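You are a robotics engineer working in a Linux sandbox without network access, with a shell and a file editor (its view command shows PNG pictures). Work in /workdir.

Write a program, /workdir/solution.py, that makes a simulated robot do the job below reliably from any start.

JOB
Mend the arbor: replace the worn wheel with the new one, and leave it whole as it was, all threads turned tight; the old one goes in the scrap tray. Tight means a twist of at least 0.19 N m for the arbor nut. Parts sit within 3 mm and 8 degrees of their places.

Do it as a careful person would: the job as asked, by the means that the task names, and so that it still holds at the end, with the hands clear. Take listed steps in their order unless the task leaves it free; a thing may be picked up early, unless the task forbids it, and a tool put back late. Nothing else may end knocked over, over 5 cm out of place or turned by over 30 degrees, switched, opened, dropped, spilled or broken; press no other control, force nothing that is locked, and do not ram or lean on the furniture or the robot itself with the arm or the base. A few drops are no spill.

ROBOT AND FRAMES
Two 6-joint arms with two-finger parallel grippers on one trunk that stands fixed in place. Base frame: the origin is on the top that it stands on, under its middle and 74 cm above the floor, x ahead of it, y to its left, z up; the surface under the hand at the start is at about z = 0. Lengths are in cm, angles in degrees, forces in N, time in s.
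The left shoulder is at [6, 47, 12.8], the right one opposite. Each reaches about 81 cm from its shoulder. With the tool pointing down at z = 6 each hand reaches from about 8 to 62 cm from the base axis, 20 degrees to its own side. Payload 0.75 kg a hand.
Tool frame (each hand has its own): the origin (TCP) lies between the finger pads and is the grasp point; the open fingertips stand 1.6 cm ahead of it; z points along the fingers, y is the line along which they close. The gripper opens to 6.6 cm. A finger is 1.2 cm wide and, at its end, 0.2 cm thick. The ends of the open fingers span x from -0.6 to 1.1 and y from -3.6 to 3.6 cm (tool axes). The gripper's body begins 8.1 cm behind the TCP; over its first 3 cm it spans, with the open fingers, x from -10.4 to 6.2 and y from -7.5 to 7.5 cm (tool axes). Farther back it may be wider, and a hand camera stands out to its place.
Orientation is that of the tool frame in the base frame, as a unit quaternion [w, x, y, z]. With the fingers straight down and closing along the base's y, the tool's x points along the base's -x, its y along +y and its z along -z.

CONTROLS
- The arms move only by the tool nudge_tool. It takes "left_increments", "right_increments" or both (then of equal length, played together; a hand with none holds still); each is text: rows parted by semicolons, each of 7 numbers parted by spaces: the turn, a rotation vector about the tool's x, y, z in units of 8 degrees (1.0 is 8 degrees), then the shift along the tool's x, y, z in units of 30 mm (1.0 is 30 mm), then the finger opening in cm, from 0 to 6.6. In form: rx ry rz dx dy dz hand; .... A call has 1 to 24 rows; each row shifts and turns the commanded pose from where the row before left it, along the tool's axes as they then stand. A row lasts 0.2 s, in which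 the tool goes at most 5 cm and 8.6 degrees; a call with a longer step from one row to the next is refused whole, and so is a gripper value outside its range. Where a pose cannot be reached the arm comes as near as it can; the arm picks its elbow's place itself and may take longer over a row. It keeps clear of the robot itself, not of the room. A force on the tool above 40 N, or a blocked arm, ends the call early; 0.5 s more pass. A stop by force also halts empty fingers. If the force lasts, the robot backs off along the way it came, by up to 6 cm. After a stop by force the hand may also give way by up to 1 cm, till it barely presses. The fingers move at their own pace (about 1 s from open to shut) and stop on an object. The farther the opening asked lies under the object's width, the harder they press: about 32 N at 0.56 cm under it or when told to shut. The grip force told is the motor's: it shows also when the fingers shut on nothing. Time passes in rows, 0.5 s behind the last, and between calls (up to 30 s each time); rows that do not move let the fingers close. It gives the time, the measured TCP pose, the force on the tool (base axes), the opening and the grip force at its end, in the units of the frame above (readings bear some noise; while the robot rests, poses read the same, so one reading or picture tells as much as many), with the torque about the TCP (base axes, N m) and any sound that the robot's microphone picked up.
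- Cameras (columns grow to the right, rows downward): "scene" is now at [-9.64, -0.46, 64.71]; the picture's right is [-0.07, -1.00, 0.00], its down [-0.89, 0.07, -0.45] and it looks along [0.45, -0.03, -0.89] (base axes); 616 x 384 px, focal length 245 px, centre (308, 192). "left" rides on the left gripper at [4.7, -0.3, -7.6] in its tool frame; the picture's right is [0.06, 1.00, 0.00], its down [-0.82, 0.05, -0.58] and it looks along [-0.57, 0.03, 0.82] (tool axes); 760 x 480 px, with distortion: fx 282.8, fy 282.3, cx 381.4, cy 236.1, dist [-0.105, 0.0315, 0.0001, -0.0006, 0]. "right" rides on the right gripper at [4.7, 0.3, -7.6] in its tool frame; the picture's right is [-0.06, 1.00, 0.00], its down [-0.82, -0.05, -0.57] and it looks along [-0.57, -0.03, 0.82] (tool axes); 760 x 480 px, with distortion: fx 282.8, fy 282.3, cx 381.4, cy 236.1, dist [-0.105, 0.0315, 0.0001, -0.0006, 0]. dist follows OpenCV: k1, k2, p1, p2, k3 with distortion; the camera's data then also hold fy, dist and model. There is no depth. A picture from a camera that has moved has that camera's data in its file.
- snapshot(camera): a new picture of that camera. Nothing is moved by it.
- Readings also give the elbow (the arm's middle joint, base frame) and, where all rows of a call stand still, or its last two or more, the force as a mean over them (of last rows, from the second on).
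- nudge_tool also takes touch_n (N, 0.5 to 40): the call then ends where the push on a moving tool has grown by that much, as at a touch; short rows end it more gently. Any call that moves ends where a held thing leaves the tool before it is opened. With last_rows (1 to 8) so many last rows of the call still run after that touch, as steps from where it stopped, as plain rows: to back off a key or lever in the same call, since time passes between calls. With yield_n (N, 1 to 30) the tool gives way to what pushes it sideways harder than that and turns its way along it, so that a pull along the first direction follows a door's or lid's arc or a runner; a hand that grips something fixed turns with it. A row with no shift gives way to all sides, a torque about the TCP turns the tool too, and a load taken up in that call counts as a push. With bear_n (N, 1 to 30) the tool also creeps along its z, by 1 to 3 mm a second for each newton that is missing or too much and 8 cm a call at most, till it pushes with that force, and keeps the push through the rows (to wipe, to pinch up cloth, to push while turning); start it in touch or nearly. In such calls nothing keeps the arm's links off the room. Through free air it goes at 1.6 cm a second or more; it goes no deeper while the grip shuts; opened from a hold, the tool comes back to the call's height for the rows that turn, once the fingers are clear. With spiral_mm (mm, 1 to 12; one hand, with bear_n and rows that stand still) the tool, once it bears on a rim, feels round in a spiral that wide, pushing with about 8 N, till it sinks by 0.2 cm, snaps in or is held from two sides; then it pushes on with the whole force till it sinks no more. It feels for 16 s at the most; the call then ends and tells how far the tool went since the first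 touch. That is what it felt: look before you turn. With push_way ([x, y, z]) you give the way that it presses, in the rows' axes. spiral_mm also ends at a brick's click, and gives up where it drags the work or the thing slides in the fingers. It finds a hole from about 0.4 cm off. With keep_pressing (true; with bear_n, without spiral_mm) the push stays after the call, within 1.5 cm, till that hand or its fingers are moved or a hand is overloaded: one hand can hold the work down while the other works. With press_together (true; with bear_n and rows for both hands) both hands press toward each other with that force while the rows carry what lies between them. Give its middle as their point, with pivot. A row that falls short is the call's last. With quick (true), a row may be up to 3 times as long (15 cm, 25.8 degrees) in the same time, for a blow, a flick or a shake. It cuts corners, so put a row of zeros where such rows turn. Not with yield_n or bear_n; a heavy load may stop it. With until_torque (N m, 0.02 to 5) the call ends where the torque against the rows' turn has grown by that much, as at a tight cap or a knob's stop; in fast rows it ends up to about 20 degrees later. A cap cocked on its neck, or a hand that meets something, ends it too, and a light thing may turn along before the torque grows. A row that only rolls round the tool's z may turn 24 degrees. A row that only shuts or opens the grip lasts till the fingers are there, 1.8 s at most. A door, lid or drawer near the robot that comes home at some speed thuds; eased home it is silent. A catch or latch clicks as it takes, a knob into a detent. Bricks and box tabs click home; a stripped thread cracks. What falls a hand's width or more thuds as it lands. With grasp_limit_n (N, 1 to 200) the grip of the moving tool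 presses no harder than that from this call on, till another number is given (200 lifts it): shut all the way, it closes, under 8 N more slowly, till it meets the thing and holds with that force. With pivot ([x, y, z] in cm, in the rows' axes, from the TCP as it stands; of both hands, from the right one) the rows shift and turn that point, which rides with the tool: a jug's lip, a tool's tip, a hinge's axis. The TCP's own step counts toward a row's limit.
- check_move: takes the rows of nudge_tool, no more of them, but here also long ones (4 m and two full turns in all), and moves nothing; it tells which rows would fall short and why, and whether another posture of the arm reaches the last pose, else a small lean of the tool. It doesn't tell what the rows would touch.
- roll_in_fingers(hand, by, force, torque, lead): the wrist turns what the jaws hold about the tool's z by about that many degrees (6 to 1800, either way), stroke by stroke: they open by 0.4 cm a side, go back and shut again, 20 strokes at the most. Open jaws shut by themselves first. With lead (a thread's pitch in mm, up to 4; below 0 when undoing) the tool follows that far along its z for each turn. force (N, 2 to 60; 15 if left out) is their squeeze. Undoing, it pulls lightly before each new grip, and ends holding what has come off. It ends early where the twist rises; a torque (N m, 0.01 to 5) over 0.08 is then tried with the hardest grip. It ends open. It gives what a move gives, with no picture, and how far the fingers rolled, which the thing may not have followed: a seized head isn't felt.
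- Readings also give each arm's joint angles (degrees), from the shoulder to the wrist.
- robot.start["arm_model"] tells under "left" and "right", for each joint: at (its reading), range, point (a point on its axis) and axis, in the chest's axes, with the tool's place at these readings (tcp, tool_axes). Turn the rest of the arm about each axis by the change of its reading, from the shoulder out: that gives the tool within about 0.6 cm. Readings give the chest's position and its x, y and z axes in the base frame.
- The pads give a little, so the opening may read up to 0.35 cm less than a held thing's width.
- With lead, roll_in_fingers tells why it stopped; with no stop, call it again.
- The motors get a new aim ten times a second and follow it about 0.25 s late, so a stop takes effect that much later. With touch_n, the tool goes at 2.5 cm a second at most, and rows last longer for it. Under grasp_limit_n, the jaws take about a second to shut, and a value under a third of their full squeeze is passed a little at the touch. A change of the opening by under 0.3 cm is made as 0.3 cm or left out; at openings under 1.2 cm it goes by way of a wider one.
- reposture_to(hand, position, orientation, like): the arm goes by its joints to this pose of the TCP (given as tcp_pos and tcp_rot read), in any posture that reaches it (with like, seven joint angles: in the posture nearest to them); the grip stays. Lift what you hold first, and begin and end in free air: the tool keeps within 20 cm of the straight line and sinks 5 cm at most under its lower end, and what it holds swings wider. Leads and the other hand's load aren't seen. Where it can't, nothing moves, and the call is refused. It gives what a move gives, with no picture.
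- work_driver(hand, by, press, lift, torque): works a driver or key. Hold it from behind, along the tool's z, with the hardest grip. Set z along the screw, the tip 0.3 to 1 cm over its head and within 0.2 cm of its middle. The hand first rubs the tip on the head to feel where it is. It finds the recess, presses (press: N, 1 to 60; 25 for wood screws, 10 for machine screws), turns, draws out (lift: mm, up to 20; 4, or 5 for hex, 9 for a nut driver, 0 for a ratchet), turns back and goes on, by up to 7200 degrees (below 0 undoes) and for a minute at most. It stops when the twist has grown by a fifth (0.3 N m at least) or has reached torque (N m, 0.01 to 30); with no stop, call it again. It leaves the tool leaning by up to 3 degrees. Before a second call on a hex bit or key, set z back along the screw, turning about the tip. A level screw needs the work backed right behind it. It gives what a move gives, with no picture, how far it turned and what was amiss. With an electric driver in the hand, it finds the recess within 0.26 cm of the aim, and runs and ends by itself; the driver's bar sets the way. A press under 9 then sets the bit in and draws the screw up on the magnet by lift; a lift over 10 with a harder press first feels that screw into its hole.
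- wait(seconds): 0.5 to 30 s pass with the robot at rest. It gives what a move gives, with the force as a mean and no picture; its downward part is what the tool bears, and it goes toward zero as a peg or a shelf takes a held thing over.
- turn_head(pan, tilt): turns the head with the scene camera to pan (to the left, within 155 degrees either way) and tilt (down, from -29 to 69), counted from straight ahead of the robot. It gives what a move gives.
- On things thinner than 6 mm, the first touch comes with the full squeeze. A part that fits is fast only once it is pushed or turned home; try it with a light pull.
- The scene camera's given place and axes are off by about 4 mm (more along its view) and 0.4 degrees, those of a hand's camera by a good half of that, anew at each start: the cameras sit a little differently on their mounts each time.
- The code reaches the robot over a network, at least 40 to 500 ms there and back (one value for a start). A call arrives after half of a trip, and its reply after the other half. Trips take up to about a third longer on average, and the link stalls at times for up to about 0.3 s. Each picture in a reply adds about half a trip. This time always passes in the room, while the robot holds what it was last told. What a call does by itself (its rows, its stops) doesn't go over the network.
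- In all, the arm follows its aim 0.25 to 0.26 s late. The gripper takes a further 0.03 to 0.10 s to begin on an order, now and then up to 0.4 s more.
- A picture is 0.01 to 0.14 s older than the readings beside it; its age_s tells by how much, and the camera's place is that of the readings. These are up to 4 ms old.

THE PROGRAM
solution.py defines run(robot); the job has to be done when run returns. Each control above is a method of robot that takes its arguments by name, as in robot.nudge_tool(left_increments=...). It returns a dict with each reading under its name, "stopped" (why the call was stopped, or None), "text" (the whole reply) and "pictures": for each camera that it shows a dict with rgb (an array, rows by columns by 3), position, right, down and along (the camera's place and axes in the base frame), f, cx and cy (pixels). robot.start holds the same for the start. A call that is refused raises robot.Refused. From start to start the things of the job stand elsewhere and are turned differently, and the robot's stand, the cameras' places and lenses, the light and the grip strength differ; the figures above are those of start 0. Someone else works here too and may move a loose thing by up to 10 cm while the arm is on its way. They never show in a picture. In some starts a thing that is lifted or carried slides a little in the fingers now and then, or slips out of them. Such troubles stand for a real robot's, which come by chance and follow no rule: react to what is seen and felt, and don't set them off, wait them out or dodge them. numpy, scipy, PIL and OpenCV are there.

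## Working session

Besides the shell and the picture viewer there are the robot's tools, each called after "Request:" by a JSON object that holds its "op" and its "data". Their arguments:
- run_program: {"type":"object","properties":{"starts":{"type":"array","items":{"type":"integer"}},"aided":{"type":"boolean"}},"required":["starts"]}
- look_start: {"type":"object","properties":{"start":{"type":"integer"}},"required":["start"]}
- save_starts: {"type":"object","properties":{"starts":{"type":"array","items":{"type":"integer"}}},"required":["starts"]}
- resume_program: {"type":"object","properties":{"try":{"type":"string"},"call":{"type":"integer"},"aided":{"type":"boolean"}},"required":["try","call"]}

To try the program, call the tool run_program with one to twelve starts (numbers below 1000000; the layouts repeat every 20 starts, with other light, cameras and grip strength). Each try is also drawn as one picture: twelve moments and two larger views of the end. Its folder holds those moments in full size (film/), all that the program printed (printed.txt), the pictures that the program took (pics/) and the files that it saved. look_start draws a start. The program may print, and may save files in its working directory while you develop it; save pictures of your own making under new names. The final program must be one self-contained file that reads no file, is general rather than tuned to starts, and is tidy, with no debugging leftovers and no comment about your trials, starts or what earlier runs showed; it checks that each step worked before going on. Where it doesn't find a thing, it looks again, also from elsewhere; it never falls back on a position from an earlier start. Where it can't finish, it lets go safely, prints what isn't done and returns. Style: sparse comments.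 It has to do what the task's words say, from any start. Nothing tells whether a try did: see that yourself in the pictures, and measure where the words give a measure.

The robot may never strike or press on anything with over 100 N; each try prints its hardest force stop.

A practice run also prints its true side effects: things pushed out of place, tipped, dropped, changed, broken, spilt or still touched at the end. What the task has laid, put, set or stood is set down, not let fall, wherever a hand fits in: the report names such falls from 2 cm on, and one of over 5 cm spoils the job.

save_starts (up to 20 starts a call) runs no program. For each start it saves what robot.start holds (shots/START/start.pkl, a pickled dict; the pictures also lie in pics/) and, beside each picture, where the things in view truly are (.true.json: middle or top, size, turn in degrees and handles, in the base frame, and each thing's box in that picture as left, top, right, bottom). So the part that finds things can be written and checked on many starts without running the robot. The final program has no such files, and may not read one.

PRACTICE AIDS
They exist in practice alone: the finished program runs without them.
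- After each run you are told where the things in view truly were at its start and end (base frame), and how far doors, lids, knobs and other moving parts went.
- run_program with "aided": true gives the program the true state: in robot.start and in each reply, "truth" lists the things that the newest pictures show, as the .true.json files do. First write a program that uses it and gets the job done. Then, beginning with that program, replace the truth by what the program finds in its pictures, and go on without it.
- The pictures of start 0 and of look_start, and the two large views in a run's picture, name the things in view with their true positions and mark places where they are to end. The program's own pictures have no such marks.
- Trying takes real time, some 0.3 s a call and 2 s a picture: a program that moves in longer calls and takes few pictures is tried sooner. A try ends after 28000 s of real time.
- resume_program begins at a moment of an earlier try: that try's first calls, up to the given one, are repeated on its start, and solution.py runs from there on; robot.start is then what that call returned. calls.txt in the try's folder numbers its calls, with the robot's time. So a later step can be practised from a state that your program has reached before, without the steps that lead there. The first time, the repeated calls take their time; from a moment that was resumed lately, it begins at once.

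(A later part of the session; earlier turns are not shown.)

```bash
cd /workdir && cat dev/job.py
```

```text
# ---------------------------------------------------------------- the job

HOLD = 2.0
LEANS = (-50, 38)
PITCH = 0.175
THREAD = 1.15
STROKE = (-125, 85)
TIGHT = 0.44


def hand_points(opening):
    """Points on the gripper and the wrist, in the tool's frame."""
    points = [np.mgrid[-10.4:6.3:0.83, -7.5:7.6:1, -8.1:-8:1].reshape(3, -1).T, [(6.2, y, -6.8) for y in range(-2, 3)],
              np.mgrid[-10.4:6.3:16.6, -7.5:7.6:1.5, -11.1:-9:1.5].reshape(3, -1).T]
    points += [4.5 * compass(12) - z * UP for z in range(12, 25, 2)]
    for z in np.linspace(-5.5, TIP, 9):
        back, front, thick = [np.interp(z, (-5.5, -4, -2, TIP), v)
                              for v in ((-2.6, -2.1, -1.4, -0.6), (2.2, 2, 1.6, 1.1), (4.2, 4.2, 2, 0.3))]
        points.append([(x, side * (opening / 2 + y), z) for side in (-1, 1)
                       for x in np.linspace(back, front, 3) for y in np.linspace(0, thick, 3)])
    return np.vstack(points)


def opening_for(part):
    return min(2 * part.radius + 1.5, OPEN)


def slant_of(part, grasp):
    """By how many degrees the held part leans when the tool stands upright."""
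    slant = np.degrees(np.arctan2(-grasp[0, 2], -grasp[2, 2]))
    return slant if part.one_way else (slant + 90) % 180 - 90


def in_fingers(part, T):
    """The pose that a part takes when the fingers close on it at T, all in the tool's frame."""
    R = DOWN @ leaning(0, slant_of(part, T))
    return pose(R, apply(T, part.middle) * (1, 0, 1) - R @ part.middle)


def righting_lean(slant):
    """The tool's lean that sets a part with this slant down flat or, failing that, on its rim."""
    for end, slack in ((0, 22), (90, 8), (-90, 8)):
        lean = np.clip(end - slant, *LEANS)
        if abs(lean + slant - end) < slack:
            return lean
    return 0


class Job:
    def __init__(self, robot):
        self.robot = robot
        self.hand = Hand(robot, 'left')
        self.arbor = self.tray = None
        self.stack = [WORN, SPACER, BLUE, FLANGE, NUT, CAP]
        self.raised = {}
        self.loose = {}
        self.tumbled = set()
        self.cluttered = []
        self.tried_ways = []
        self.part = self.grasp = None

    @property
    def axis(self):
        return self.arbor[:3, 3]

    @property
    def held(self):
        return self.hand.tool @ self.grasp

    def place_of(self, part):
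        return apply(self.loose[part], part.middle)

    # ------------------------------------------------------------ room to move

    def floor(self, P):
        level = np.zeros(len(P))
        for T, half, z in ((self.arbor, PLATE[:2], PLATE[2]), (self.tray, TRAY[:2], TRAY_FLOOR)):
            level[(abs(apply(inv(T), P)[:, :2]) < half).all(1)] = z
        return level

    def gaps(self, P, without=None):
        """How far the points keep from each thing that stands on the table."""
        drums = [(self.axis, 1.0, SHAFT_TOP), (self.axis, 3.3, 4.4), ((0, 0), 5.5, 3), ((0, 0), 3, 70),
                 (self.hand.points[0], 11, 4), (self.hand.points[0], 7, 20)]
        drums += [(self.axis, p.radius, self.raised.get(p, p.seat) + p.height) for p in self.stack if p is not without]
        drums += [(self.place_of(p), p.radius, apply(T, p.corners)[:, 2].max()) for p, T in self.loose.items() if p is not without]
        gaps = [np.maximum(np.linalg.norm(P[:, :2] - at[:2], axis=1) - r, P[:, 2] - top) for at, r, top in drums]
        for T, size, wall in ((self.arbor, PLATE, 99), (self.tray, TRAY, 0.4)):
            outside = (abs(apply(inv(T), P)[:, :2]) - size[:2]).max(1)
            gaps.append(np.max([outside, -outside - wall, P[:, 2] - size[2] - 0.2], 0))
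        # The leaflet leans back behind the arbor and whatever lies on the table.
        front = max([self.axis[0] + 10] + [self.place_of(p)[0] + p.radius + 1 for p in self.loose])
        gaps.append(front + 0.6 * P[:, 2] - P[:, 0])
        return np.min(gaps, 1)

    def travel(self, target):
        """Goes to the target, as high on the way as need be."""
        here, points = self.hand.tool, hand_points(2 * self.part.radius if self.part else self.hand.opening)
        if self.part:
            points = np.vstack([points, apply(self.grasp, np.vstack([self.part.corners, self.part.corners * (0.3, 0.3, 1)]))])
        poses, heights = [here] + self.hand.way(target, at=here, step=2), []
        for T in poses:
            P = apply(T, points)
            heights.append(next((z for z in np.arange(T[2, 3], 20, 0.5) if self.gaps(P + (z - T[2, 3]) * UP).min() > 1.2),
                                max(17, T[2, 3])))
        heights = maximum_filter1d(heights, 3) if len(poses) > 3 else np.array([max(heights)] * len(poses))
        heights = np.minimum(np.maximum.accumulate(heights), np.maximum.accumulate(heights[::-1])[::-1])
        stopped = self.hand.move(*[lifted(T, z - T[2, 3]) for T, z in zip(poses, heights)], target, step=3)
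        self.check_hold()
        if stopped:
            raise Miss('the hand was stopped on its way')

    def check_hold(self):
        if self.part and self.hand.width < 2 * self.part.radius - 0.6:
            raise Miss('the %s left the fingers' % self.part.name)

    # ------------------------------------------------------------ looking

    def scene(self):
        return View(self.robot.snapshot(camera='scene')['pictures']['scene'])

    def look(self):
        """A picture from the hand, in which what it holds is found anew and then masked."""
        view = self.hand.look()
        if self.part:
            self.check_hold()
            camera, view.camera = view.camera, self.hand.mount
            grasp = find_held(view, self.part, self.grasp)
            self.grasp, view.camera = self.grasp if grasp is None else in_fingers(self.part, grasp), camera
            view.block(apply(inv(camera) @ self.held, self.part.corners), 4)
        return view

    def arbor_model(self):
        model = [Slab('green', *PLATE)] + [Drum('bolt', 0.47, 1.45, 1.7, at) for at in BOLTS]
        model += [Drum(None, 2, 3.4, 4.4), Drum('steel', 0.8, 4.4, SHOULDER - 0.2), Drum(None, 0.6, SHOULDER, SHAFT_TOP - 0.1)]
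        for part in self.stack:
            z = self.raised.get(part, part.seat)
            model += part.model(z) if part in (self.stack[-1], BLUE) and z == part.seat else [Drum(None, part.radius, z, z + part.height)]
        if CAP not in self.stack:
            model.append(Circle(0.52, SHAFT_TOP))
        return model

    def sight_arbor(self, learn=False):
        view = self.look()
        T, share, _ = fit_model(view, inv(view.camera) @ self.arbor, self.arbor_model(), 6 * UP,
                                [0.5, 0.5, 0.5, 1, 1, 1], (10, 7, 5, 3, 2, 2))
        if share > 0.45:
            view.camera = self.arbor @ inv(T)
            self.hand.sighted(view.camera, learn)
        return view

    def overviews(self):
        yield self.scene()
        for place, pan in (((22, 34), 0), ((30, 38), 20)):
            self.hand.move(over(place, 28))
            self.robot.turn_head(pan=pan, tilt=60)
            yield self.scene()
        self.hand.move(over((26, 4), 28))
        yield self.hand.look()

    def first_sight(self):
        """Finds the camera's mount and, from a rough guess, the arbor. Tells whether both were seen."""
        hand = self.hand
        if not hand.find_mount(hand.look()):
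            return False
        view = hand.look()
        model = [Slab('green', *PLATE)] + [Drum('bolt', 0.47, 1.45, 1.7, at) for at in BOLTS] + [
            Drum({BLUE: 'blue', CAP: 'yellow'}.get(p), p.radius, p.seat + p.rim[0], p.seat + p.rim[1]) for p in self.stack]
        T = inv(view.camera) @ self.arbor
        du, dv = best_shift(view, T, model, 60)
        T = pose(turn([-dv / view.f[1], du / view.f[0], 0]), (0, 0, 0)) @ T
        T, share, _ = fit_model(view, T, model, 6 * UP, [2, 2, 2, 6, 6, 6], (16, 14, 10, 7, 5, 4, 3, 2, 2))
        if share > 0.5:
            hand.sighted(self.arbor @ inv(T), True)
        return share > 0.5

    def survey(self):
        """Finds arbor, tray and new wheel, and learns how the arm's readings differ from its true pose."""
        hand, other = self.hand, Hand(self.robot, 'right')
        other.move(over((24, -36), other.tool[2, 3]))
        for view in self.overviews():
            self.arbor = find_box(view, 'green', PLATE[:2], 1.0)
            self.tray = find_box(view, 'red', TRAY[:2], 1.6)
            if self.arbor is not None and self.tray is not None:
                break
        else:
            raise Trouble('the arbor or the tray is not found')
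        for T in self.spot(view, NEW, self.axis, 45)[:1]:
            self.loose[NEW] = T
        for x, y, z in ((0, 0, 21), (2, 3, 23), (-3, -2, 22), (4, 0, 25)):
            hand.move(over(self.axis + (x, y, 0), z))
            if self.first_sight():
                break
        else:
            raise Trouble('the arbor is not seen from the hand')
        for x, y, z in ((3, 9, 18), (-5, 3, 18), (0, 0, 16.5)):
            hand.move(over(self.axis + (x, y, 0), z))
            self.sight_arbor(True)
        if NEW not in self.loose:
            self.search(NEW, self.axis + (6, 10, 0))

    def height_on_shaft(self, view, part):
        """The height of the part's underside if it is seen on the shaft, level or cocked, else None."""
        if part is not CAP:
            view.block(apply(inv(view.camera) @ self.arbor, Drum(None, 0.6, part.seat + part.height + 0.8, SHAFT_TOP).corners()), 2)
        middles = self.axis + part.middle + np.arange(part.seat - 0.1, SHAFT_TOP + 0.1, 0.05)[:, None] * UP
        for attitudes, lowest in (([np.eye(3)], part.seat - 0.15), ([leaning(yaw, 15) for yaw in range(0, 360, 45)], part.seat + 0.5)):
            found = [(mark, apply(T, part.middle)[2] - part.middle[2]) for mark, T in fitted(
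                view, part, [(R, middles) for R in attitudes], lambda T: [0.06, 0.06, 0.2, 1, 1, 0.01], 3)
                if mark > 0.9 and has_colour(view, T, part)]
            if found and max(found)[1] > lowest:
                return max(found)[1]
        return None

    def refresh(self, view, part):
        """Tells whether the loose part is seen where it is thought to lie, and corrects its pose."""
        near, tumbled = self.place_of(part), part in self.tumbled
        found = find_lying(view, part, part.attitudes() if tumbled else [np.eye(3)], self.floor,
                           lambda P: np.linalg.norm((P - near)[:, :2], axis=1) < 2.5, 8 if tumbled else 1)
        for mark, T in found:
            if mark > 1.0 and has_colour(view, T, part) if tumbled else mark > 0.8:
                self.loose[part] = T
                return True
        return False

    def spot(self, view, part, near, reach):
        """Poses, best first, in which the part may lie within reach of a place. Masks all known things."""
        known = [apply(self.arbor, Drum(None, *d).corners()) for d in ((2.1, 3.4, 4.4), (0.8, 4.4, SHAFT_TOP))]
        known += [self.axis + p.seat * UP + p.corners for p in self.stack]
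        for other in list(self.loose):
            if other is not part and view.free(view.pixel(self.place_of(other))):
                self.refresh(view, other)
                known.append(apply(self.loose[other], other.corners))
        for P in known:
            view.block(apply(inv(view.camera), P), 2)

        def allowed(P):
            far = [np.linalg.norm(P[:, :2] - at[:2], axis=1) for at in (near, self.axis, (0, 0), self.hand.points[0])]
            return (far[0] < reach) & (far[1] > 3) & (far[2] > 5.5) & (far[3] > 9) & (P[:, 0] < self.axis[0] + 16)

        poses = []
        for mark, T in find_lying(view, part, part.attitudes() if part in self.tumbled else [np.eye(3)], self.floor, allowed, 20):
            if mark > 0.9 and has_colour(view, T, part) and all(np.linalg.norm(gap(T, U)[:3]) > 3 for U in poses):
                poses.append(T)
        return poses

    def lookouts(self, near):
        """Poses from which to search: first around the given place, then all over the table."""
        places = np.mgrid[3:37:11, -18:75:18].reshape(2, -1).T
        places = sorted(places, key=lambda p: np.linalg.norm(p - near[:2]))
        views = [(near, 19, yaw) for yaw in (0, -90, 75)] + [(p, 22, yaw) for yaw in (0, -110) for p in places]
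        for place, z, yaw in views:
            T = over(place, z, yaw)
            if self.hand.reaches(T) and self.gaps(apply(T, hand_points(OPEN))).min() > 2:
                yield T

    def search(self, part, near):
        """Looks for a loose part till the hand hovers over it. Gives the yaw and lean for taking it."""
        for lookout in self.lookouts(near):
            self.loose.pop(part, None)
            self.travel(lookout)
            for T in self.spot(self.look(), part, lookout[:3, 3], 32)[:2]:
                self.loose[part] = T
                way = self.approach(part)
                if way:
                    return way
            self.tumbled.add(part)
        raise Trouble('the %s is not found' % part.name)

    # ------------------------------------------------------------ taking

    def close_on(self, part, grasp=pose(DOWN, PAD + HOLD * UP)):
        self.hand.grip(max(2 * part.radius - 0.8, 0))
        if abs(self.hand.width - 2 * part.radius + 0.1) > 0.35:
            raise Miss('the fingers did not close on the %s' % part.name)
        self.part, self.grasp = part, grasp

    def tips_clear(self, tool, opening, by):
        """The pose, lifted till the fingertips stand so far over the floor."""
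        tips = apply(tool, [(x, y, TIP) for x in (-0.6, 1.1) for y in (-opening / 2 - 0.3, 0, opening / 2 + 0.3)])
        return lifted(tool, max(0, (self.floor(tips) + by - tips[:, 2]).max()))

    def grasp_pose(self, part, yaw, lean):
        """The tool's pose for taking a loose part by its rim. On a tilted part, the yaw is set across its axis."""
        T = self.loose[part]
        if not lies_flat(T):
            yaw += (bearing(T[:3, 2]) - yaw + 90) % 180 - 90
        foot = part.rests_at(T)
        tool = over(self.place_of(part), self.place_of(part)[2], yaw, lean) @ shift(0, 0, -1)
        return self.tips_clear(tool, opening_for(part), HOLD - TIP + foot[2] - self.floor(foot[None])[0])

    def best_grasp(self, part):
        """The yaw and lean that leave the most room and best serve to set the part right, or None."""
        points, choices = hand_points(opening_for(part)), []
        for yaw in range(-165, 166, 15) if lies_flat(self.loose[part]) else (-90, 90):
            for lean in (0, 12, 24, 31, LEANS[1], -12, -24):
                tool = self.grasp_pose(part, yaw, lean)
                grasp = inv(tool) @ self.loose[part]
                slant = slant_of(part, grasp)
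                gaps = self.gaps(apply(tool, points), part)
                cost = (np.maximum(2 - gaps, 0) ** 2).sum() / 3 + 10 * np.maximum(-gaps, 0).sum()
                cost += 10 * max(apply(grasp, part.middle)[2] - TIP, 0) + abs(lean) / 60 + abs(yaw_of(tool)) / 200
< truncated lines 305-354 >
...]
        hand.move(lifted(target, 3.5), step=1)
        self.check_hold()

    def holds_well(self):
        middle = apply(self.grasp, self.part.middle)
        return abs(slant_of(self.part, self.grasp)) < 10 and abs(middle[0] - PAD[0]) < 0.9 and 0 < middle[2] < 2

    def fetch(self, part):
        """Picks a loose part up, setting it down and taking it anew till it is held the right way up."""
        for _ in range(5):
            self.pick(part)
            if part in self.tumbled:
                self.look()
            if self.holds_well():
                self.tumbled.discard(part)
                return
            self.park()
        raise Trouble('the %s can not be set right' % part.name)

    def reach_down(self, part, z):
        """Brings the open fingers down around a part on the shaft."""
        hand = self.hand
        hand.opening = opening_for(part)
        self.travel(over(self.axis, max(16.5, z + part.height + 2.6)))
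        self.sight_arbor()
        hand.move(over(self.axis, z + part.height + 2.6))
        self.sight_arbor()
        hand.settle(over(self.axis, z + part.height + 2.3), 0.08)
        for touch in (15, 20):
            hand.move(over(self.axis, z + HOLD), step=0.5, touch_n=touch)
            if hand.tool[2, 3] < z + HOLD + 0.7:
                hand.settle(over(self.axis, z + HOLD), 0.08)
                return
        raise Miss('the fingers came down on the %s' % part.name)

    def draw_off(self, force):
        """Lifts the held part off the shaft."""
        hand, part = self.hand, self.part
        for _ in range(4):
            stopped = hand.move(over(self.axis, SHAFT_TOP + 1.3 + HOLD, yaw_of(hand.tool)), step=0.7, touch_n=force)
            self.check_hold()
            if not stopped or hand.tool[2, 3] > SHAFT_TOP + 0.8 + HOLD:
                self.stack.remove(part)
                self.raised.pop(part, None)
                return
        raise Miss('the %s sticks on the shaft' % part.name)

    def regrip_nut(self, z, yaw):
        hand = self.hand
        self.part = None
        hand.grip(opening_for(NUT))
        hand.roll(yaw)
        hand.settle(over(self.axis, z + HOLD, yaw), 0.13, 3)
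        self.close_on(NUT)

    def nut_lifts(self):
        """Tells whether the held nut follows a light pull."""
        start = self.hand.tool[2, 3]
        for rise, least in ((0.5, 0.28), (1.2, 0.8)):
            self.hand.move(over(self.axis, start + rise, STROKE[1]), step=0.2, touch_n=12)
            self.check_hold()
            if self.hand.tool[2, 3] < start + least:
                return False
        return True

    def undo_nut(self, z):
        hand, free = self.hand, NUT.seat + THREAD
        while z < free + 1.5 * THREAD:
            self.regrip_nut(min(z, free), STROKE[0])
            hand.roll(STROKE[1], 22 if z > NUT.seat + 0.05 else 9)
            self.check_hold()
            z += PITCH * (STROKE[1] - STROKE[0]) / 360
            if z > free + 0.05 and self.nut_lifts():
                return
        raise Trouble('the nut does not come off')

    def take_off(self, part):
        z = self.raised.get(part, part.seat)
        self.reach_down(part, z)
        if part is NUT and z < NUT.seat + THREAD + 0.5:
            self.undo_nut(z)
        else:
            self.close_on(part)
        self.draw_off(32 if part is CAP else 15)

    # ------------------------------------------------------------ setting down

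    def let_go(self, back):
        part, self.part = self.part, None
        self.hand.grip(opening_for(part))
        self.hand.move(self.hand.tool @ shift(0, 0, -back), step=1.5)

    def resting(self, place, yaw, lean):
        """The tool's pose, so turned, at which the held part comes to rest on the place."""
        R = pose(leaning(yaw, lean) @ DOWN, (0, 0, 0))
        middle, foot = apply(R @ self.grasp, self.part.middle), self.part.rests_at(R @ self.grasp)
        tool = shift(place[0] - middle[0], place[1] - middle[1], self.floor(place[None])[0] - foot[2]) @ R
        return self.tips_clear(tool, 2 * self.part.radius, 0.1)

    def settled(self, T):
        """The pose into which the held part falls when it is let go at the pose T."""
        part = self.part
        R = leaning(bearing(T[:3, 2]), round(tilt_of(T[:3, 2]) / 90) * 90 % (360 if part.one_way else 180))
        middle = apply(T, part.middle)
        middle[2] = self.floor(middle[None])[0] - part.foot(R)[2]
        return pose(R, middle - R @ part.middle)

    def set_down(self, place, yaw, lean):
        hand, part = self.hand, self.part
        self.travel(lifted(self.resting(place, yaw, lean), 3))
        self.look()
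        target = self.resting(place, yaw, lean)
        hand.move(lifted(target, 1.0), step=1.5, touch_n=15)
        for touch in (9, 13, 17, 21):
            self.check_hold()
            hand.move(lifted(target, -0.4), step=0.2, touch_n=touch)
            if hand.tool[2, 3] < target[2, 3] + 0.4:
                break
        self.check_hold()
        if hand.tool[2, 3] > target[2, 3] + 0.8:
            self.cluttered.append(place)
            raise Miss('something lies under the %s' % part.name)
        self.loose[part] = self.settled(self.held)
        if tilt_of(self.held[:3, 2]) > 10:
            self.tumbled.add(part)
        self.let_go(4.5)

    def free_place(self, lean, yaws):
        """A place and yaw with room to set the held part down at this lean and to take it up again."""
        part, points = self.part, hand_points(opening_for(self.part))
        ring = part.radius * compass(16) - 5 * UP
        places = np.mgrid[-25:7:1.5, 10:50:1.5, 0:1].reshape(3, -1).T + self.axis
        places = [p for p in sorted(places, key=lambda p: np.linalg.norm(p - self.axis))
                  if p[0] > 0 and all(np.linalg.norm(p - at) > 7 for at in self.cluttered)]
        for room in (1.5, 0.7):
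            for place in (p for p in places if self.gaps(p + ring).min() > 2 * room):
                for yaw in yaws:
                    tool = self.resting(place, yaw, lean)
                    after = self.settled(tool @ self.grasp)
                    again = over(place, HOLD, yaw if lies_flat(after) else bearing(after[:3, 2]), LEANS[1] * (after[2, 2] < 0.5))
                    if (all(self.gaps(apply(T, points)).min() > room for T in (tool, again)) and abs(yaw_of(again)) < 170
                            and all(self.hand.reaches(lifted(T, z)) for T in (tool, again) for z in (0, 10))):
                        return place, yaw
        raise Trouble('there is no room for the %s' % part.name)

    def park(self):
        slant = slant_of(self.part, self.grasp)
        lean = righting_lean(slant) if abs(slant) > 3 else 0
        self.set_down(*self.free_place(lean, (0,) if abs(slant) < 10 else (0, -90, -45, 45, -135, 90)), lean)

    def sight_tray(self):
        """Looks at the tray from its near side, where the held wheel doesn't hide its rim."""
        for _ in range(4):
            middle = self.tray[:3, 3]
            home = unit((self.hand.points[0] - middle) * [1, 1, 0])
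            back = next((d for d in range(8, 30) if self.hand.reaches(over(middle + d * home, 17, bearing(-home)))), 30)
            self.travel(over(middle + back * home, 11, bearing(-home)))
            yaws = np.degrees(turn_of(self.tray[:3, :3])[2]) + np.arange(-30, 31, 3)
            seen = find_box(self.look(), 'red', TRAY[:2], 1.6, middle, 22, yaws)
            if seen is None:
                seen = find_box(self.scene(), 'red', TRAY[:2], 1.6)
            if seen is not None:
                self.tray = seen
                if np.linalg.norm(seen[:3, 3] - middle) < 2:
                    return
        raise Trouble('the tray is not found')

    def tray_place(self):
        """Place, yaw and lean for setting the wheel down in the tray, leaning as little as the reach allows."""
        middle = self.tray[:3, 3]
        home = self.tray[:3, 1] * np.sign(self.tray[:3, 1] @ (self.hand.points[0] - middle))
        for lean in range(0, 31, 3):
            for offset in np.arange(0, min(lean / 4, 2.4) + 0.01, 0.6):
                way = middle + offset * home, bearing(-home), -lean
                if all(self.hand.reaches(shift(*(z * UP - 0.5 * home)) @ self.resting(*way)) for z in (0, 6)):
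                    return way
        raise Trouble('the tray is out of reach')

    def in_tray(self, part):
        return part in self.loose and self.floor(self.place_of(part)[None])[0] == TRAY_FLOOR

    def scrap(self):
        self.sight_tray()
        self.set_down(*self.tray_place())
        self.tumbled.discard(WORN)
        for _ in range(2):
            if self.refresh(self.look(), WORN) and self.in_tray(WORN):
                return
            self.hand.move(self.hand.tool @ shift(0, 0, -4))
        raise Miss('the worn wheel is not seen in the tray')

    # ------------------------------------------------------------ putting on

    def over_shaft(self, z):
        """The tool's pose that has the held part's underside on the axis at that height."""
        slant = slant_of(self.part, self.grasp)
        R = leaning(0, -slant * (abs(slant) > 2.5)) @ DOWN
        return pose(R, self.axis + z * UP - R @ self.grasp[:3, 3])

    def slide_on(self, rest):
        """Leads the held part over the end of the shaft."""
        hand, part = self.hand, self.part
        self.travel(self.over_shaft(SHAFT_TOP + 1.5))
        self.sight_arbor()
        if not self.holds_well():
            raise Miss('the %s has slid in the fingers' % part.name)
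        hand.settle(self.over_shaft(SHAFT_TOP + 0.5), 0.05)
        for _ in range(4):
            self.check_hold()
            hand.move(self.over_shaft(max(self.held[2, 3] - 1.6, rest - 0.3)), step=0.2, touch_n=8)
            self.check_hold()
            if self.held[2, 3] < SHAFT_TOP - 0.4:
                return
            hand.send([[0, 0, 0, 0, 0, 0, hand.opening]] * 2, bear_n=8, spiral_mm=4)
        raise Miss('the %s does not find the shaft' % part.name)

    def slide_down(self, rest):
        for touch in (10, 10, 13, 16, 19):
            if self.held[2, 3] < rest + 0.25:
                return
            self.hand.move(self.over_shaft(rest - 0.3), step=0.4, touch_n=touch)
            self.check_hold()
        if self.held[2, 3] > rest + 0.6:
            raise Miss('the %s sticks on the shaft' % self.part.name)

    def turn_home(self):
        """Turns the nut on in small steps to the end of the stroke. Tells whether it has come tight."""
        hand, twists = self.hand, []
        while yaw_of(hand.tool) > STROKE[0] + 2:
            hand.roll(yaw_of(hand.tool) - 3.6, rest=2)
            self.check_hold()
            twists.append(hand.reply['left_torque'][2])
            if twists[-1] > TIGHT or sum(t > 0.6 * TIGHT for t in twists) > 12:
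                return True
            if len(twists) > 2 and max(twists[-3:]) < 0.1:
                break
        return False

    def do_up_nut(self, z):
        hand, turned = self.hand, 0
        while turned < 360 * 2.2 * THREAD / PITCH:
            self.regrip_nut(max(z - PITCH * turned / 360, NUT.seat), STROKE[1])
            if turned < 400:
                hand.move(lifted(hand.tool, -0.15))
            for _ in range(4):
                stopped = hand.roll(STROKE[0], 15, until_torque=0.15)
                self.check_hold()
                if not stopped and hand.reply['left_torque'][2] < 0.15:
                    break
                if self.turn_home():
                    return
            turned += STROKE[1] - STROKE[0]
        raise Miss('the nut does not come tight')

    def press_cap(self):
        for touch in (28, 33):
            self.hand.move(self.over_shaft(CAP.seat - 2.2), step=0.15, touch_n=touch)
            if 'snap' in self.hand.reply['text']:
                return
            self.check_hold()

    def put_on(self, part):
        rest = part.seat + {NUT: THREAD, CAP: 0.6}.get(part, 0)
        self.slide_on(rest)
        self.slide_down(rest)
        self.stack.append(part)
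        if part is NUT:
            self.do_up_nut(rest)
        if part is CAP:
            self.press_cap()
        felt, heights = self.held[2, 3], []
        self.let_go(2.5)
        for z in (self.hand.tool[2, 3], 17):
            self.hand.move(over(self.axis, z))
            heights.append(self.height_on_shaft(self.sight_arbor(), part))
            if heights[-1] is not None and heights[-1] < part.seat + 0.35:
                return
        if any(heights) or felt > part.seat + 0.4:
            raise Miss('the %s is not in its place' % part.name)

    # ------------------------------------------------------------ the whole

    def recover(self, part):
        """After a failed step, sets down what is still held or else finds out where the part is."""
        hand, last = self.hand, self.hand.tool[:3, 3]
        near = np.linalg.norm(last[:2] - self.axis[:2])
        if self.part and hand.width > 2 * part.radius - 0.6 and part not in self.stack:
            hand.move(lifted(hand.tool, max(2, (SHAFT_TOP + 1.3 - self.held[2, 3]) * (near < 3))), step=0.7, touch_n=20)
            self.check_hold()
            self.park()
            return
        self.part = None
        self.tumbled.add(part)
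        hand.grip(opening_for(part) if part in self.loose else OPEN)
        hand.move(hand.tool @ shift(0, 0, -max(17 - last[2], 0) if near < 6 else -4 * (last[2] < 8)), step=1.5)
        if part in self.loose:
            return
        if part in self.stack or near < 12 and last[2] > 6:
            self.stack = [p for p in self.stack if p is not part]
            for yaw in (0, -60):
                self.travel(over(self.axis, 17, yaw))
                z = self.height_on_shaft(self.sight_arbor(), part)
                if z is not None:
                    self.stack.append(part)
                    self.tumbled.discard(part)
                    self.raised[part] = z if z > part.seat + 0.25 else part.seat
                    return
        self.search(part, last)

    def bring(self, part, deliver):
        lost = False
        for _ in range(8):
            try:
                if lost:
                    self.recover(part)
                if self.part is None:
                    (self.take_off if part in self.stack else self.fetch)(part)
                return deliver()
            except Miss as miss:
                print('%s; trying again' % miss)
                lost = True
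        raise Trouble('the %s could not be moved' % part.name)

    def steps(self):
        steps = [('find the arbor', self.survey)]
        steps += [('take the %s off' % p.name, partial(self.bring, p, self.park)) for p in (CAP, NUT, FLANGE, BLUE, SPACER)]
        steps += [('put the worn wheel in the tray', partial(self.bring, WORN, self.scrap))]
        return steps + [('put the %s on' % p.name, partial(self.bring, p, partial(self.put_on, p)))
                        for p in (NEW, SPACER, BLUE, FLANGE, NUT, CAP)]
```

```bash
cd /workdir && sed -n 300,358p dev/job.py; cat dev/find.py dev/parts.py
```

```text
                grasp = inv(tool) @ self.loose[part]
                slant = slant_of(part, grasp)
                gaps = self.gaps(apply(tool, points), part)
                cost = (np.maximum(2 - gaps, 0) ** 2).sum() / 3 + 10 * np.maximum(-gaps, 0).sum()
                cost += 10 * max(apply(grasp, part.middle)[2] - TIP, 0) + abs(lean) / 60 + abs(yaw_of(tool)) / 200
                cost += abs(slant + righting_lean(slant)) / 30 + (abs(slant) > 8)
                cost += 0.4 * sum(abs(yaw_of(tool) - y) < 25 and lean == l for y, l in self.tried_ways)
                choices.append((cost, yaw_of(tool), lean))
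        for cost, yaw, lean in sorted(choices):
            tool = self.grasp_pose(part, yaw, lean)
            if cost < 20 and all(self.hand.reaches(T) for T in (tool, tool @ shift(0, 0, -7), lifted(tool, 10))):
                return yaw, lean
        return None

    def hover(self, part, target, room):
        """The pose back along the fingers at which they stand so far clear of the loose part."""
        return target @ shift(0, 0, apply(inv(target) @ self.loose[part], part.corners)[:, 2].min() - TIP - room)

    def approach(self, part):
        """Hovers over a loose part, following it if it has moved. Gives the yaw and lean for taking it, or None."""
        for _ in range(6):
            way = self.best_grasp(part)
            if way is None:
                return None
            for close, room, slack in ((False, 5.5, 1.5), (True, 1.2, 0.8)):
                place, axis = self.place_of(part), self.loose[part][:3, 2]
                self.travel(self.hover(part, self.grasp_pose(part, *way), room))
                view = self.look()
                if not self.refresh(view, part):
                    found = self.spot(view, part, place, 13)
                    if not found and (part in self.tumbled or not close):
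                        self.tried_ways.append(way)
                        return None
                    self.loose[part] = found[0] if found else self.loose[part]
                alike = axis @ self.loose[part][:3, 2]
                if np.linalg.norm(self.place_of(part) - place) > slack or (alike if part.one_way else abs(alike)) < 0.96:
                    break
            else:
                return way
        return None

    def pick(self, part):
        hand, near = self.hand, self.place_of(part) if part in self.loose else self.axis + (0, 14, 0)
        hand.opening = opening_for(part)
        way = part in self.loose and self.approach(part) or self.search(part, near)
        self.tried_ways.append(way)
        target = self.grasp_pose(part, *way)
        hand.settle(self.hover(part, target, 0.7), 0.08)
        if hand.move(target, step=0.4, touch_n=12) and hand.move(target, step=0.3, touch_n=15):
            if apply(inv(target), hand.tool[:3, 3])[2] < -0.6:
                raise Miss('the fingers came down on the %s' % part.name)
            hand.move(lifted(hand.tool, 0.15))
        self.close_on(part, in_fingers(part, inv(hand.tool) @ self.loose[part]))
        del self.loose[part]
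        self.tried_ways = []
        hand.move(lifted(target, 3.5), step=1)
        self.check_hold()

    def holds_well(self):


# ---------------------------------------------------------------- finding things

def find_box(view, colour, half, z, middle=(25, 0), reach=40, yaws=range(-90, 90, 3)):
    """The pose of a box of that colour and half size on the table, or None. Part of it may be hidden."""
    cell = 0.25
    g = np.arange(-reach, reach + 1e-6, cell)
    P = np.stack(np.meshgrid(g + middle[0], g + middle[1], [z], indexing='ij'), -1)[:, :, 0]
    uv = view.pixel(P)
    seen = view.free(uv) & (apply(inv(view.camera), P)[..., 2] > 1)
    image = np.float32(np.where(sample(view.colour(colour), uv) > 0.5, 1, -0.5) * seen)
    g = np.arange(-10, 10.01, cell)
    cells = np.stack(np.meshgrid(g, g, [0], indexing='ij'), -1)[:, :, 0]
    best = (half[0] * half[1], None)
    for yaw in sorted(yaws, key=lambda yaw: abs(yaw - np.mean(yaws) - 1)):
        inside = np.clip((half - abs(cells @ yawed(yaw))[..., :2]).min(2) / cell + 0.5, 0, 1)
        area = cv2.filter2D(image, -1, np.float32(inside), borderType=cv2.BORDER_CONSTANT) * cell ** 2
        if area.max() > best[0] + 0.5:
            best = area.max(), pose(yawed(yaw), P[area > area.max() - 2].mean(0) * [1, 1, 0])
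    return best[1]


# ---------------------------------------------------------------- the parts

class Part:
    """A round part. Its frame stands on its underside, which lies at the height seat on the arbor.

    Top and under are the radii of the edges on its faces; rim is the stretch of height where it is widest."""

    def __init__(self, name, colour, radius, height, seat, top, under=None, rim=None, shiny=False):
        self.name, self.colour, self.radius, self.height, self.seat = name, colour, radius, height, seat
        self.one_way, self.shiny = under is not None, shiny
        self.circles = [(r, height, 1) for r in top] + [(r, 0, -1) for r in under or top]
        self.rim = rim or (0, height)
        self.middle = np.mean(self.rim) * UP
        self.corners = np.vstack([Drum(None, radius, *self.rim).corners(), Drum(None, 0.65 * radius, 0, height).corners()])

    def model(self, z=0):
        body = Drum('steel', self.radius, z + self.rim[0], z + self.rim[1], shiny=self.shiny)
        return [body] + [Circle(r, z + h, face) for r, h, face in self.circles]

    def attitudes(self):
        """The ways in which it can lie: flat, leaning on something, or on its rim."""
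        ways = [np.eye(3)] + [leaning(yaw, tilt) for tilt in (20, 40) for yaw in range(0, 360, 30)]
        return self.both_ways(ways + [leaning(yaw, 90) for yaw in range(0, 180, 15)])

    def both_ways(self, ways):
        return ways + [R @ DOWN for R in ways if self.one_way]

    def foot(self, R):
        """From its middle to where it rests when so turned."""
        P = (self.corners - self.middle) @ R.T
        return P[P[:, 2] < P[:, 2].min() + 0.02].mean(0)

    def rests_at(self, T):
        return apply(T, self.middle) + self.foot(T[:3, :3])


NEW = Part('new wheel', 'pink', 2.9, 1.6, 4.4, (0.88, 2.14))
WORN = Part('worn wheel', 'maroon', 2.9, 1.6, 4.4, (0.88, 2.14))
SPACER = Part('spacer', 'yellow', 1.78, 1.8, 6.0, (0.88,), shiny=True)
BLUE = Part('blue wheel', 'blue', 2.9, 1.3, 7.8, (0.88, 2.14))
FLANGE = Part('flange', 'grey', 1.98, 1.0, 9.1, (0.88,), shiny=True)
NUT = Part('nut', 'black', 1.89, 1.5, 10.15, (0.68,), (0.7, 1.22), (0.55, 1.5))
CAP = Part('cap', 'yellow', 1.0, 1.6, 11.9, (), (0.63,), (0, 1.4))


def lies_flat(T):
    return abs(T[2, 2]) > 0.985


def outline_scores(view, T, part, places):
    """How well the picture's edges follow the part's outline at each place. T leads from their frame to the camera.

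    Gives the mean along the outline, and a sum that favours the pose which explains more edges."""
    eye = inv(T)[:3, 3] - places - part.middle
    steep, out = unit(eye)[:, 2:], compass(20)
    arc = np.cross(UP, out) * 2 * np.pi / len(out)
    low, high = part.rim
    facing = eye @ out.T > part.radius
    rim = np.where((facing & ~(part.shiny & (abs(steep) > 0.7))) == (steep > 0), low, high)[..., None]
    side = part.radius * unit(np.cross(eye, UP))[:, None] * np.repeat([-1, 1], 3)[:, None]
    curves = [(part.radius * out + (low + high - rim) * UP, part.radius * arc, facing & (abs(steep) > 0.25)),
              (part.radius * out + rim * UP, part.radius * arc, 1),
              (side + np.tile(np.linspace(low, high, 7)[1::2], 2)[:, None] * UP, (high - low) / 3 * UP, 1)]
    curves += [(r * out + z * UP, r * arc, face * steep > 0.25) for r, z, face in part.circles]
    found, seen, whole = np.zeros((3, len(curves), len(places)))
    for k, (P, step, shown) in enumerate(curves):
        if np.any(shown):
            Q = apply(T, places[:, None] + P).astype(np.float32)
            uv = view.project(Q)
            d = view.project(Q + 0.1 * step @ T[:3, :3].T) - uv
            du, dv = np.moveaxis(unit(d), 2, 0)
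            field, length = sample(view.edge_field(), uv), np.linalg.norm(d, axis=2) * shown
            whole[k] = length.sum(1)
            length = length * view.free(uv)
            found[k] = (length * (field[..., 0] * (dv * dv - du * du) - field[..., 1] * 2 * du * dv)).sum(1)
            seen[k] = length.sum(1)
    gain = found - 0.3 * seen
    # The first curve, the other edge of the near wall, often doesn't show.
    return (found[1:].sum(0) / np.maximum(seen[1:].sum(0), 0.7 * whole[1:].sum(0)),
            (gain[1:].sum(0) + np.maximum(gain[0], 0)) / whole[1:3].sum(0))


def colour_share(view, T, part):
    """How much of the part has its colour at the pose T (part to camera). Glare doesn't count."""
    mask = np.zeros_like(view.blocked)
    cv2.fillConvexPoly(mask, cv2.convexHull(np.int32(view.project(apply(T, part.corners)))), 1)
    mask = (mask > view.blocked) & (~view.glare | (part is FLANGE))
    return view.colour(part.colour)[mask].sum() / (mask.sum() + 20)


def has_colour(view, T, part):
    return colour_share(view, inv(view.camera) @ T, part) > {'grey': 0.8, 'black': 0.8, 'yellow': 0.25}.get(part.colour, 0.15)


def fitted(view, part, guesses, spread, most):
    """The likeliest of the guesses, fitted to the picture. A guess is an attitude with places for the part's middle.

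    Gives each pose with a mark for the likeness."""
    rough = []
    for R, middles in guesses:
        if len(middles):
            T, places = inv(view.camera) @ pose(R, (0, 0, 0)), middles @ R - part.middle
            gains = np.concatenate([outline_scores(view, T, part, p)[1] for p in np.array_split(places, len(places) // 8000 + 1)])
            for _ in range(3):
                best = gains.argmax()
                rough.append((gains[best], T @ shift(*places[best])))
                gains[np.linalg.norm(places - places[best], axis=1) < part.radius] = -1
    tried = []
    for gain, T in sorted(rough, key=lambda r: -r[0]):
        middle = apply(T, part.middle)
        if gain > 0 and len(tried) < most and sum(np.linalg.norm(middle - m) < part.radius for m in tried) < 8:
            tried.append(middle)
            fit = fit_model(view, T, part.model(), part.middle, spread(view.camera @ T), (5, 4, 3, 2, 2))[0]
            (mean,), (gain,) = outline_scores(view, fit, part, np.zeros((1, 3)))
            if mean > 0.45:
                yield mean + gain, view.camera @ fit


def likely_rays(view, part):
    """Directions, two pixels apart, near which there are edges and some of the part's colour."""
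    size = 2 * int(0.75 * part.radius * view.f[0] / view.camera[2, 3]) + 9
    edges = cv2.blur(np.linalg.norm(view.edge_field(), axis=2), (5, 5)) > 0.25
    tinted = (cv2.blur(view.colour(part.colour), (3, 3)) > 0.5) | view.glare
    near = [cv2.dilate(np.uint8(m > view.blocked), np.ones((size, size))) for m in (edges, tinted)]
    uv = 2.0 * np.argwhere((near[0] & near[1])[::2, ::2])[:, ::-1]
    K = np.array([[view.f[0], 0, view.c[0]], [0, view.f[1], view.c[1]], [0, 0, 1]])
    flat = cv2.undistortPoints(np.vstack([uv, view.c])[:, None], K, view.dist)[:-1, 0]
    rays = unit(np.c_[flat, np.ones(len(flat))]) @ view.camera[:3, :3].T
    return rays[rays[:, 2] < -0.4]


def find_lying(view, part, attitudes, floor, allowed, most):
    """The poses in which the part seems to lie, with their marks, best first.

    Floor gives the level under points; allowed tells where the part's middle may be."""
    eye, rays, guesses, found = view.camera[:3, 3], likely_rays(view, part), [], []
    for level in (0, TRAY_FLOOR, PLATE[2]):
        for R in attitudes:
            foot = part.foot(R)
            P = eye + rays * (level - foot[2] - eye[2]) / rays[:, 2:]
            P = P[allowed(P)]
            guesses.append((R, P[floor(P + foot) == level]))

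    def spread(T):
        return [0.3, 0.3, 0.3] + [0.5 if lies_flat(T) else 8] * 2 + [0.01]

    for mark, T in fitted(view, part, guesses, spread, most):
        foot = part.rests_at(T)
        afloat = abs(foot[2] - floor(foot[None])[0])
        if afloat < 0.9:
            found.append((mark - 0.25 * afloat + 0.1 * (lies_flat(T) or abs(T[2, 2]) < 0.1), T))
    return sorted(found, key=lambda f: -f[0])


def find_held(view, part, expected):
    """The pose of the part between the fingers, near the expected one, or None. All is in the tool's frame."""
    middles = apply(expected, part.middle) + np.mgrid[-1.3:1.31:0.07, -0.1:0.11:0.1, -1.2:1.21:0.1].reshape(3, -1).T
    found = [(mark - 0.3 * (by != 0), T) for by in (0, -12, 12, -24, 24) for mark, T in fitted(
        view, part, [(leaning(0, by) @ expected[:3, :3], middles)], lambda T: [0.3, 0.1, 0.3, 0.5, 2, 0.01], 1)]
    return max(found, key=lambda f: f[0], default=(0, None))[1]
```

```bash
cd /workdir && cat dev/dbg.py dev/x_full.py dev/load.py dev/build.sh dev/ed.py; ls runs | tail -12; ls runs/022_start2 | head -40
```

```text
import pickle, os, sys, functools, re
np.set_printoptions(precision=2,suppress=True,linewidth=200)
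LOG=[];TAG=[''];CALLS=[0];JOB=[None];NOW=[0.]
PARTS={p.name:p for p in (NEW,WORN,SPACER,BLUE,FLANGE,NUT,CAP)}
class Spy:
    def __init__(s,robot): s._r=robot;s.start=robot.start;s.Refused=robot.Refused;s.last=None
    def __getattr__(s,n):
        f=getattr(s._r,n)
        def g(**k):
            r=f(**k);CALLS[0]+=1;s.last=r;NOW[0]=r.get('time',NOW[0])
            if n!='snapshot':
                keys=('time','left_','right_','chest','head','left joints','right joints','stops so far')
                x=' / '.join(x for x in r['text'].split('\n') if x and not x.startswith(keys))
                x=x.replace('the force on the tool changed by as much as was asked','touch').replace("; the commanded pose now lies on the row's line, as far along as the tool got",'')
                x=re.sub(r'stops so far: \d+, the hardest at \d+ N( / )?','',x)
                if x: print('      >> #%d'%CALLS[0],x[:260])
            elif k['camera']=='scene':
                pic=dict(r['pictures']['scene']);pic['rgb']=cv2.imencode('.jpg',pic['rgb'],[cv2.IMWRITE_JPEG_QUALITY,98])[1]
                LOG.append(dict(pic=pic,side='scene',truth=r.get('truth'),tag=TAG[0],call=CALLS[0]))
            return r
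        return g
_look=Hand.look
def _dbg_look(self):
    v=_look(self);r=self.robot.last
    pic=dict(r['pictures'][self.side]); pic['rgb']=cv2.imencode('.png',pic['rgb'],[cv2.IMWRITE_PNG_COMPRESSION,1])[1]
    j=JOB[0]
    v.rec=dict(pic=pic,side=self.side,q=self.q.copy(),tool=self.tool,mount=self.mount,given_mount=self.given_mount,width=self.width,truth=r.get('truth'),tag=TAG[0],time=NOW[0],call=CALLS[0],force=self.force)
    if j: v.rec.update(A=j.arbor,stack=[p.name for p in j.stack],part=j.part and j.part.name,grasp=j.grasp,loose={p.name:x for p,x in j.loose.items()})
    LOG.append(v.rec); self.truth=r.get('truth')
    return v
Hand.look=_dbg_look
_sighted=Hand.sighted
def _s(self,camera,learn):
    b=self.tool;_sighted(self,camera,learn);d=gap(self.tool,b);LOG[-1]['camera']=camera
    print('      sighted L%d'%(len(LOG)-1),d[:3],np.degrees(d[3:]))
Hand.sighted=_s
def show(h,t=''):
    T=h.tool;l=h.reply;j=JOB[0];o=j.axis if j and j.arbor is not None else 0
    print('    %s #%d t%.0f'%(t,CALLS[0],NOW[0]),apply(T,PAD)-o,'z',np.round(np.degrees(T[:2,2]),1),'yaw %.0f'%yaw_of(T),'F',h.force,'T',l[h.side+'_torque'],'w',h.width,'g',l[h.side+'_grip_force'])
def truth(h,*names):
    print('      truth',[(t['name'],t['centre'],t['yaw'],t['tilt']) for t in (getattr(h,'truth',0) or []) if 'centre' in t and any(n in t['name'] for n in names)])
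def dump(): pickle.dump(LOG,open('log.pkl','wb'))
def _wrap(name):
    f=getattr(Job,name)
    def g(self,*a,**k):
        old=TAG[0];TAG[0]=name+' '+' '.join(x.name for x in a if isinstance(x,Part));t=TAG[0]
        try: r=f(self,*a,**k)
        except Trouble as e: print('  !!',t,e);show(self.hand);raise
        finally: TAG[0]=old
        show(self.hand,t+(' -> %s'%(r,) if isinstance(r,(float,int,np.floating,np.bool_)) else ''));return r
    setattr(Job,name,g)
for _n in 'survey first_sight search approach pick fetch reach_down close_on draw_off set_down park scrap slide_on undo_nut nut_lifts do_up_nut press_cap turn_home slide_down recover put_on'.split():
    if hasattr(Job,_n): _wrap(_n)
def _pp(T,p,o=0): return '%s t%.0f/%.0f'%(apply(T,p.middle)-o,tilt_of(T[:3,2]),bearing(T[:3,2]))
def _after(owner,name,f):
    old=owner[name] if isinstance(owner,dict) else getattr(owner,name)
    def g(*a,**k):
        r=old(*a,**k);print('      %s L%d'%(name,len(LOG)-1),f(r,*a));return r
    if isinstance(owner,dict): owner[name]=g
    else: setattr(owner,name,g)
_after(globals(),'find_held',lambda r,v,p,e:'%s %s'%(p.name,r is not None and '%s slant %.1f'%(r[:3,3],slant_of(p,r))))
_after(globals(),'find_box',lambda r,v,c,*a:'%s %s'%(c,r is not None and '%s %.0f'%(r[:3,3],bearing(r[:3,0]))))
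_after(globals(),'find_lying',lambda r,v,p,*a:p.name+' '+' | '.join('%.2f c%.2f %s'%(m,colour_share(v,inv(v.camera)@T,p),_pp(T,p,JOB[0].axis)) for m,T in r[:3]))
_after(Job,'height_on_shaft',lambda r,j,v,p:'%s %s'%(p.name,r and round(r-p.seat,2)))
_after(Job,'best_grasp',lambda r,j,p:'%s %s'%(p.name,r and np.round(r)))
_after(Job,'free_place',lambda r,j,lean,yaws:'%s %s lean %.0f'%(r[0]-j.axis,r[1],lean))
_after(Job,'tray_place',lambda r,j:'%s %.0f lean %.0f'%(r[0]-j.tray[:3,3],r[1],r[2]))
def save_job(j,name):
    d=dict(j.__dict__);d.pop('robot');h=d.pop('hand')
    d['stack']=[p.name for p in j.stack];d['loose']={p.name:x for p,x in j.loose.items()};d['raised']={p.name:x for p,x in j.raised.items()};d['part']=j.part and j.part.name;d['tumbled']=[p.name for p in j.tumbled]
    pickle.dump((d,{k:v for k,v in h.__dict__.items() if k not in('robot','reply')},CALLS[0]),open('state_%s.pkl'%name,'wb'));print('STATE',name,CALLS[0])
def load_job(path,robot):
    d,hd,CALLS[0]=pickle.load(open(path,'rb'));j=Job.__new__(Job);j.__dict__.update(d);j.robot=robot
    j.stack=[PARTS[n] for n in d['stack']];j.loose={PARTS[n]:x if x.ndim==2 else shift(*x) for n,x in d['loose'].items()};j.tumbled={PARTS[n] for n in d.get('tumbled',[])};j.raised={PARTS[n]:x for n,x in d.get('raised',{}).items()};j.cluttered=d.get('cluttered',[]);j.tried_ways=[];j.part=d['part'] and PARTS[d['part']]
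    h=Hand.__new__(Hand);h.__dict__.update(hd);h.robot=robot;j.hand=h;h.take(robot.wait(seconds=.5));JOB[0]=j
    return j
def run(robot):
    out=sys.stdout;sys.stdout=open('debug.txt','w',buffering=1)
    robot=Spy(robot);j=JOB[0]=Job(robot);end='done'
    try:
        for k,(name,step) in enumerate(j.steps()):
            print('STEP',k,name);step();save_job(j,str(k))
        j.travel(over(j.axis+(0,12,0),20))
    except Trouble as e: print('TROUBLE',e);end='TROUBLE %s'%e
    finally: dump();sys.stdout.close();sys.stdout=out
    print(end,'t',NOW[0])
import sys,pickle,glob;sys.path.insert(0,'/workdir/dev')
for _f in ('core','find','parts','job'): exec(open('/workdir/dev/%s.py'%_f).read())
np.set_printoptions(precision=2,suppress=True,linewidth=200)
PARTS={p.name:p for p in (NEW,WORN,SPACER,BLUE,FLANGE,NUT,CAP)}
def load(run,start=None):
    return pickle.load(open(glob.glob(f'/workdir/runs/{run:03d}_'+('*' if start is None else f'start{start}'))[0]+'/log.pkl','rb'))
def view_of(l):
    p=dict(l['pic']);p['rgb']=cv2.imdecode(p['rgb'],1);v=View(p)
    if l['side']!='scene':
        v.camera=l['tool']@l['mount'];block_fingers(v,inv(l['mount']),l['width'])
    return v
def pretty(v,s=1):
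    im=(np.clip(v.rgb*.75,0,1)**.7*255).astype(np.uint8)
    return cv2.resize(im,None,fx=s,fy=s,interpolation=cv2.INTER_CUBIC) if s!=1 else im
def dots(im,uv,s=1,c=(255,0,0)):
    for a in uv: cv2.circle(im,tuple(int(x) for x in (a+.5)*s),1,c,-1)
def tile(ims,cols,out='/tmp/m.png'):
    h=max(i.shape[0] for i in ims);w=max(i.shape[1] for i in ims);W=np.zeros((h*((len(ims)+cols-1)//cols),w*cols,3),np.uint8)
    for k,i in enumerate(ims): W[k//cols*h:k//cols*h+i.shape[0],k%cols*w:k%cols*w+i.shape[1]]=i
    cv2.imwrite(out,W[...,::-1])
def label(im,t): cv2.putText(im,str(t),(4,14),0,.5,(255,255,0),1,cv2.LINE_AA);return im
def tr(l,*names): return [(t['name'],t['centre'],t.get('tilt')) for t in (l.get('truth') or []) if 'centre' in t and any(n in t['name'] for n in names)]
def job_of(run,start,k):
    d,hd,_=pickle.load(open(f'/workdir/runs/{run:03d}_start{start}/state_{k}.pkl','rb'));j=Job.__new__(Job);j.__dict__.update(d)
    j.stack=[PARTS[n] for n in d['stack']];j.loose={PARTS[n]:x if x.ndim==2 else shift(*x) for n,x in d['loose'].items()};j.tumbled=set();j.raised={};j.cluttered=[];j.tried_ways=[];j.part=d['part'] and PARTS[d['part']]
    h=Hand.__new__(Hand);h.__dict__.update(hd);j.hand=h;return j
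def job_at(run,start,l):
    j=job_of(run,start,0);j.stack=[PARTS[n] for n in l['stack']];j.loose={PARTS[n]:x if x.ndim==2 else shift(*x) for n,x in l['loose'].items()}
    j.part=l['part'] and PARTS[l['part']];j.grasp=l['grasp'];j.hand.q=l['q'];j.hand.width=l['width'];return j
cd /workdir; cat dev/core.py dev/find.py dev/parts.py dev/job.py dev/dbg.py dev/x.py > solution.py; python3 -m py_compile solution.py
def edit(p,*pairs):
    s=open(p).read()
    for a,b in pairs:
        assert s.count(a)==1,(s.count(a),a)
        s=s.replace(a,b)
    open(p,'w').write(s)
def between(p,a,b,new):
    s=open(p).read();i=s.index(a);k=s.index(b,i) if b else len(s);open(p,'w').write(s[:i]+new+s[k:])
018_start4
018_start7
018_start9
019_start3
020_start3
021_start3
022_start1
022_start13
022_start2
022_start4
022_start7
022_start9
calls.txt
debug.txt
film
film.png
log.pkl
pics
printed.txt
solution.py
state_0.pkl
state_1.pkl
state_10.pkl
state_11.pkl
state_12.pkl
state_2.pkl
state_3.pkl
state_4.pkl
state_5.pkl
state_6.pkl
state_7.pkl
state_8.pkl
state_9.pkl
```

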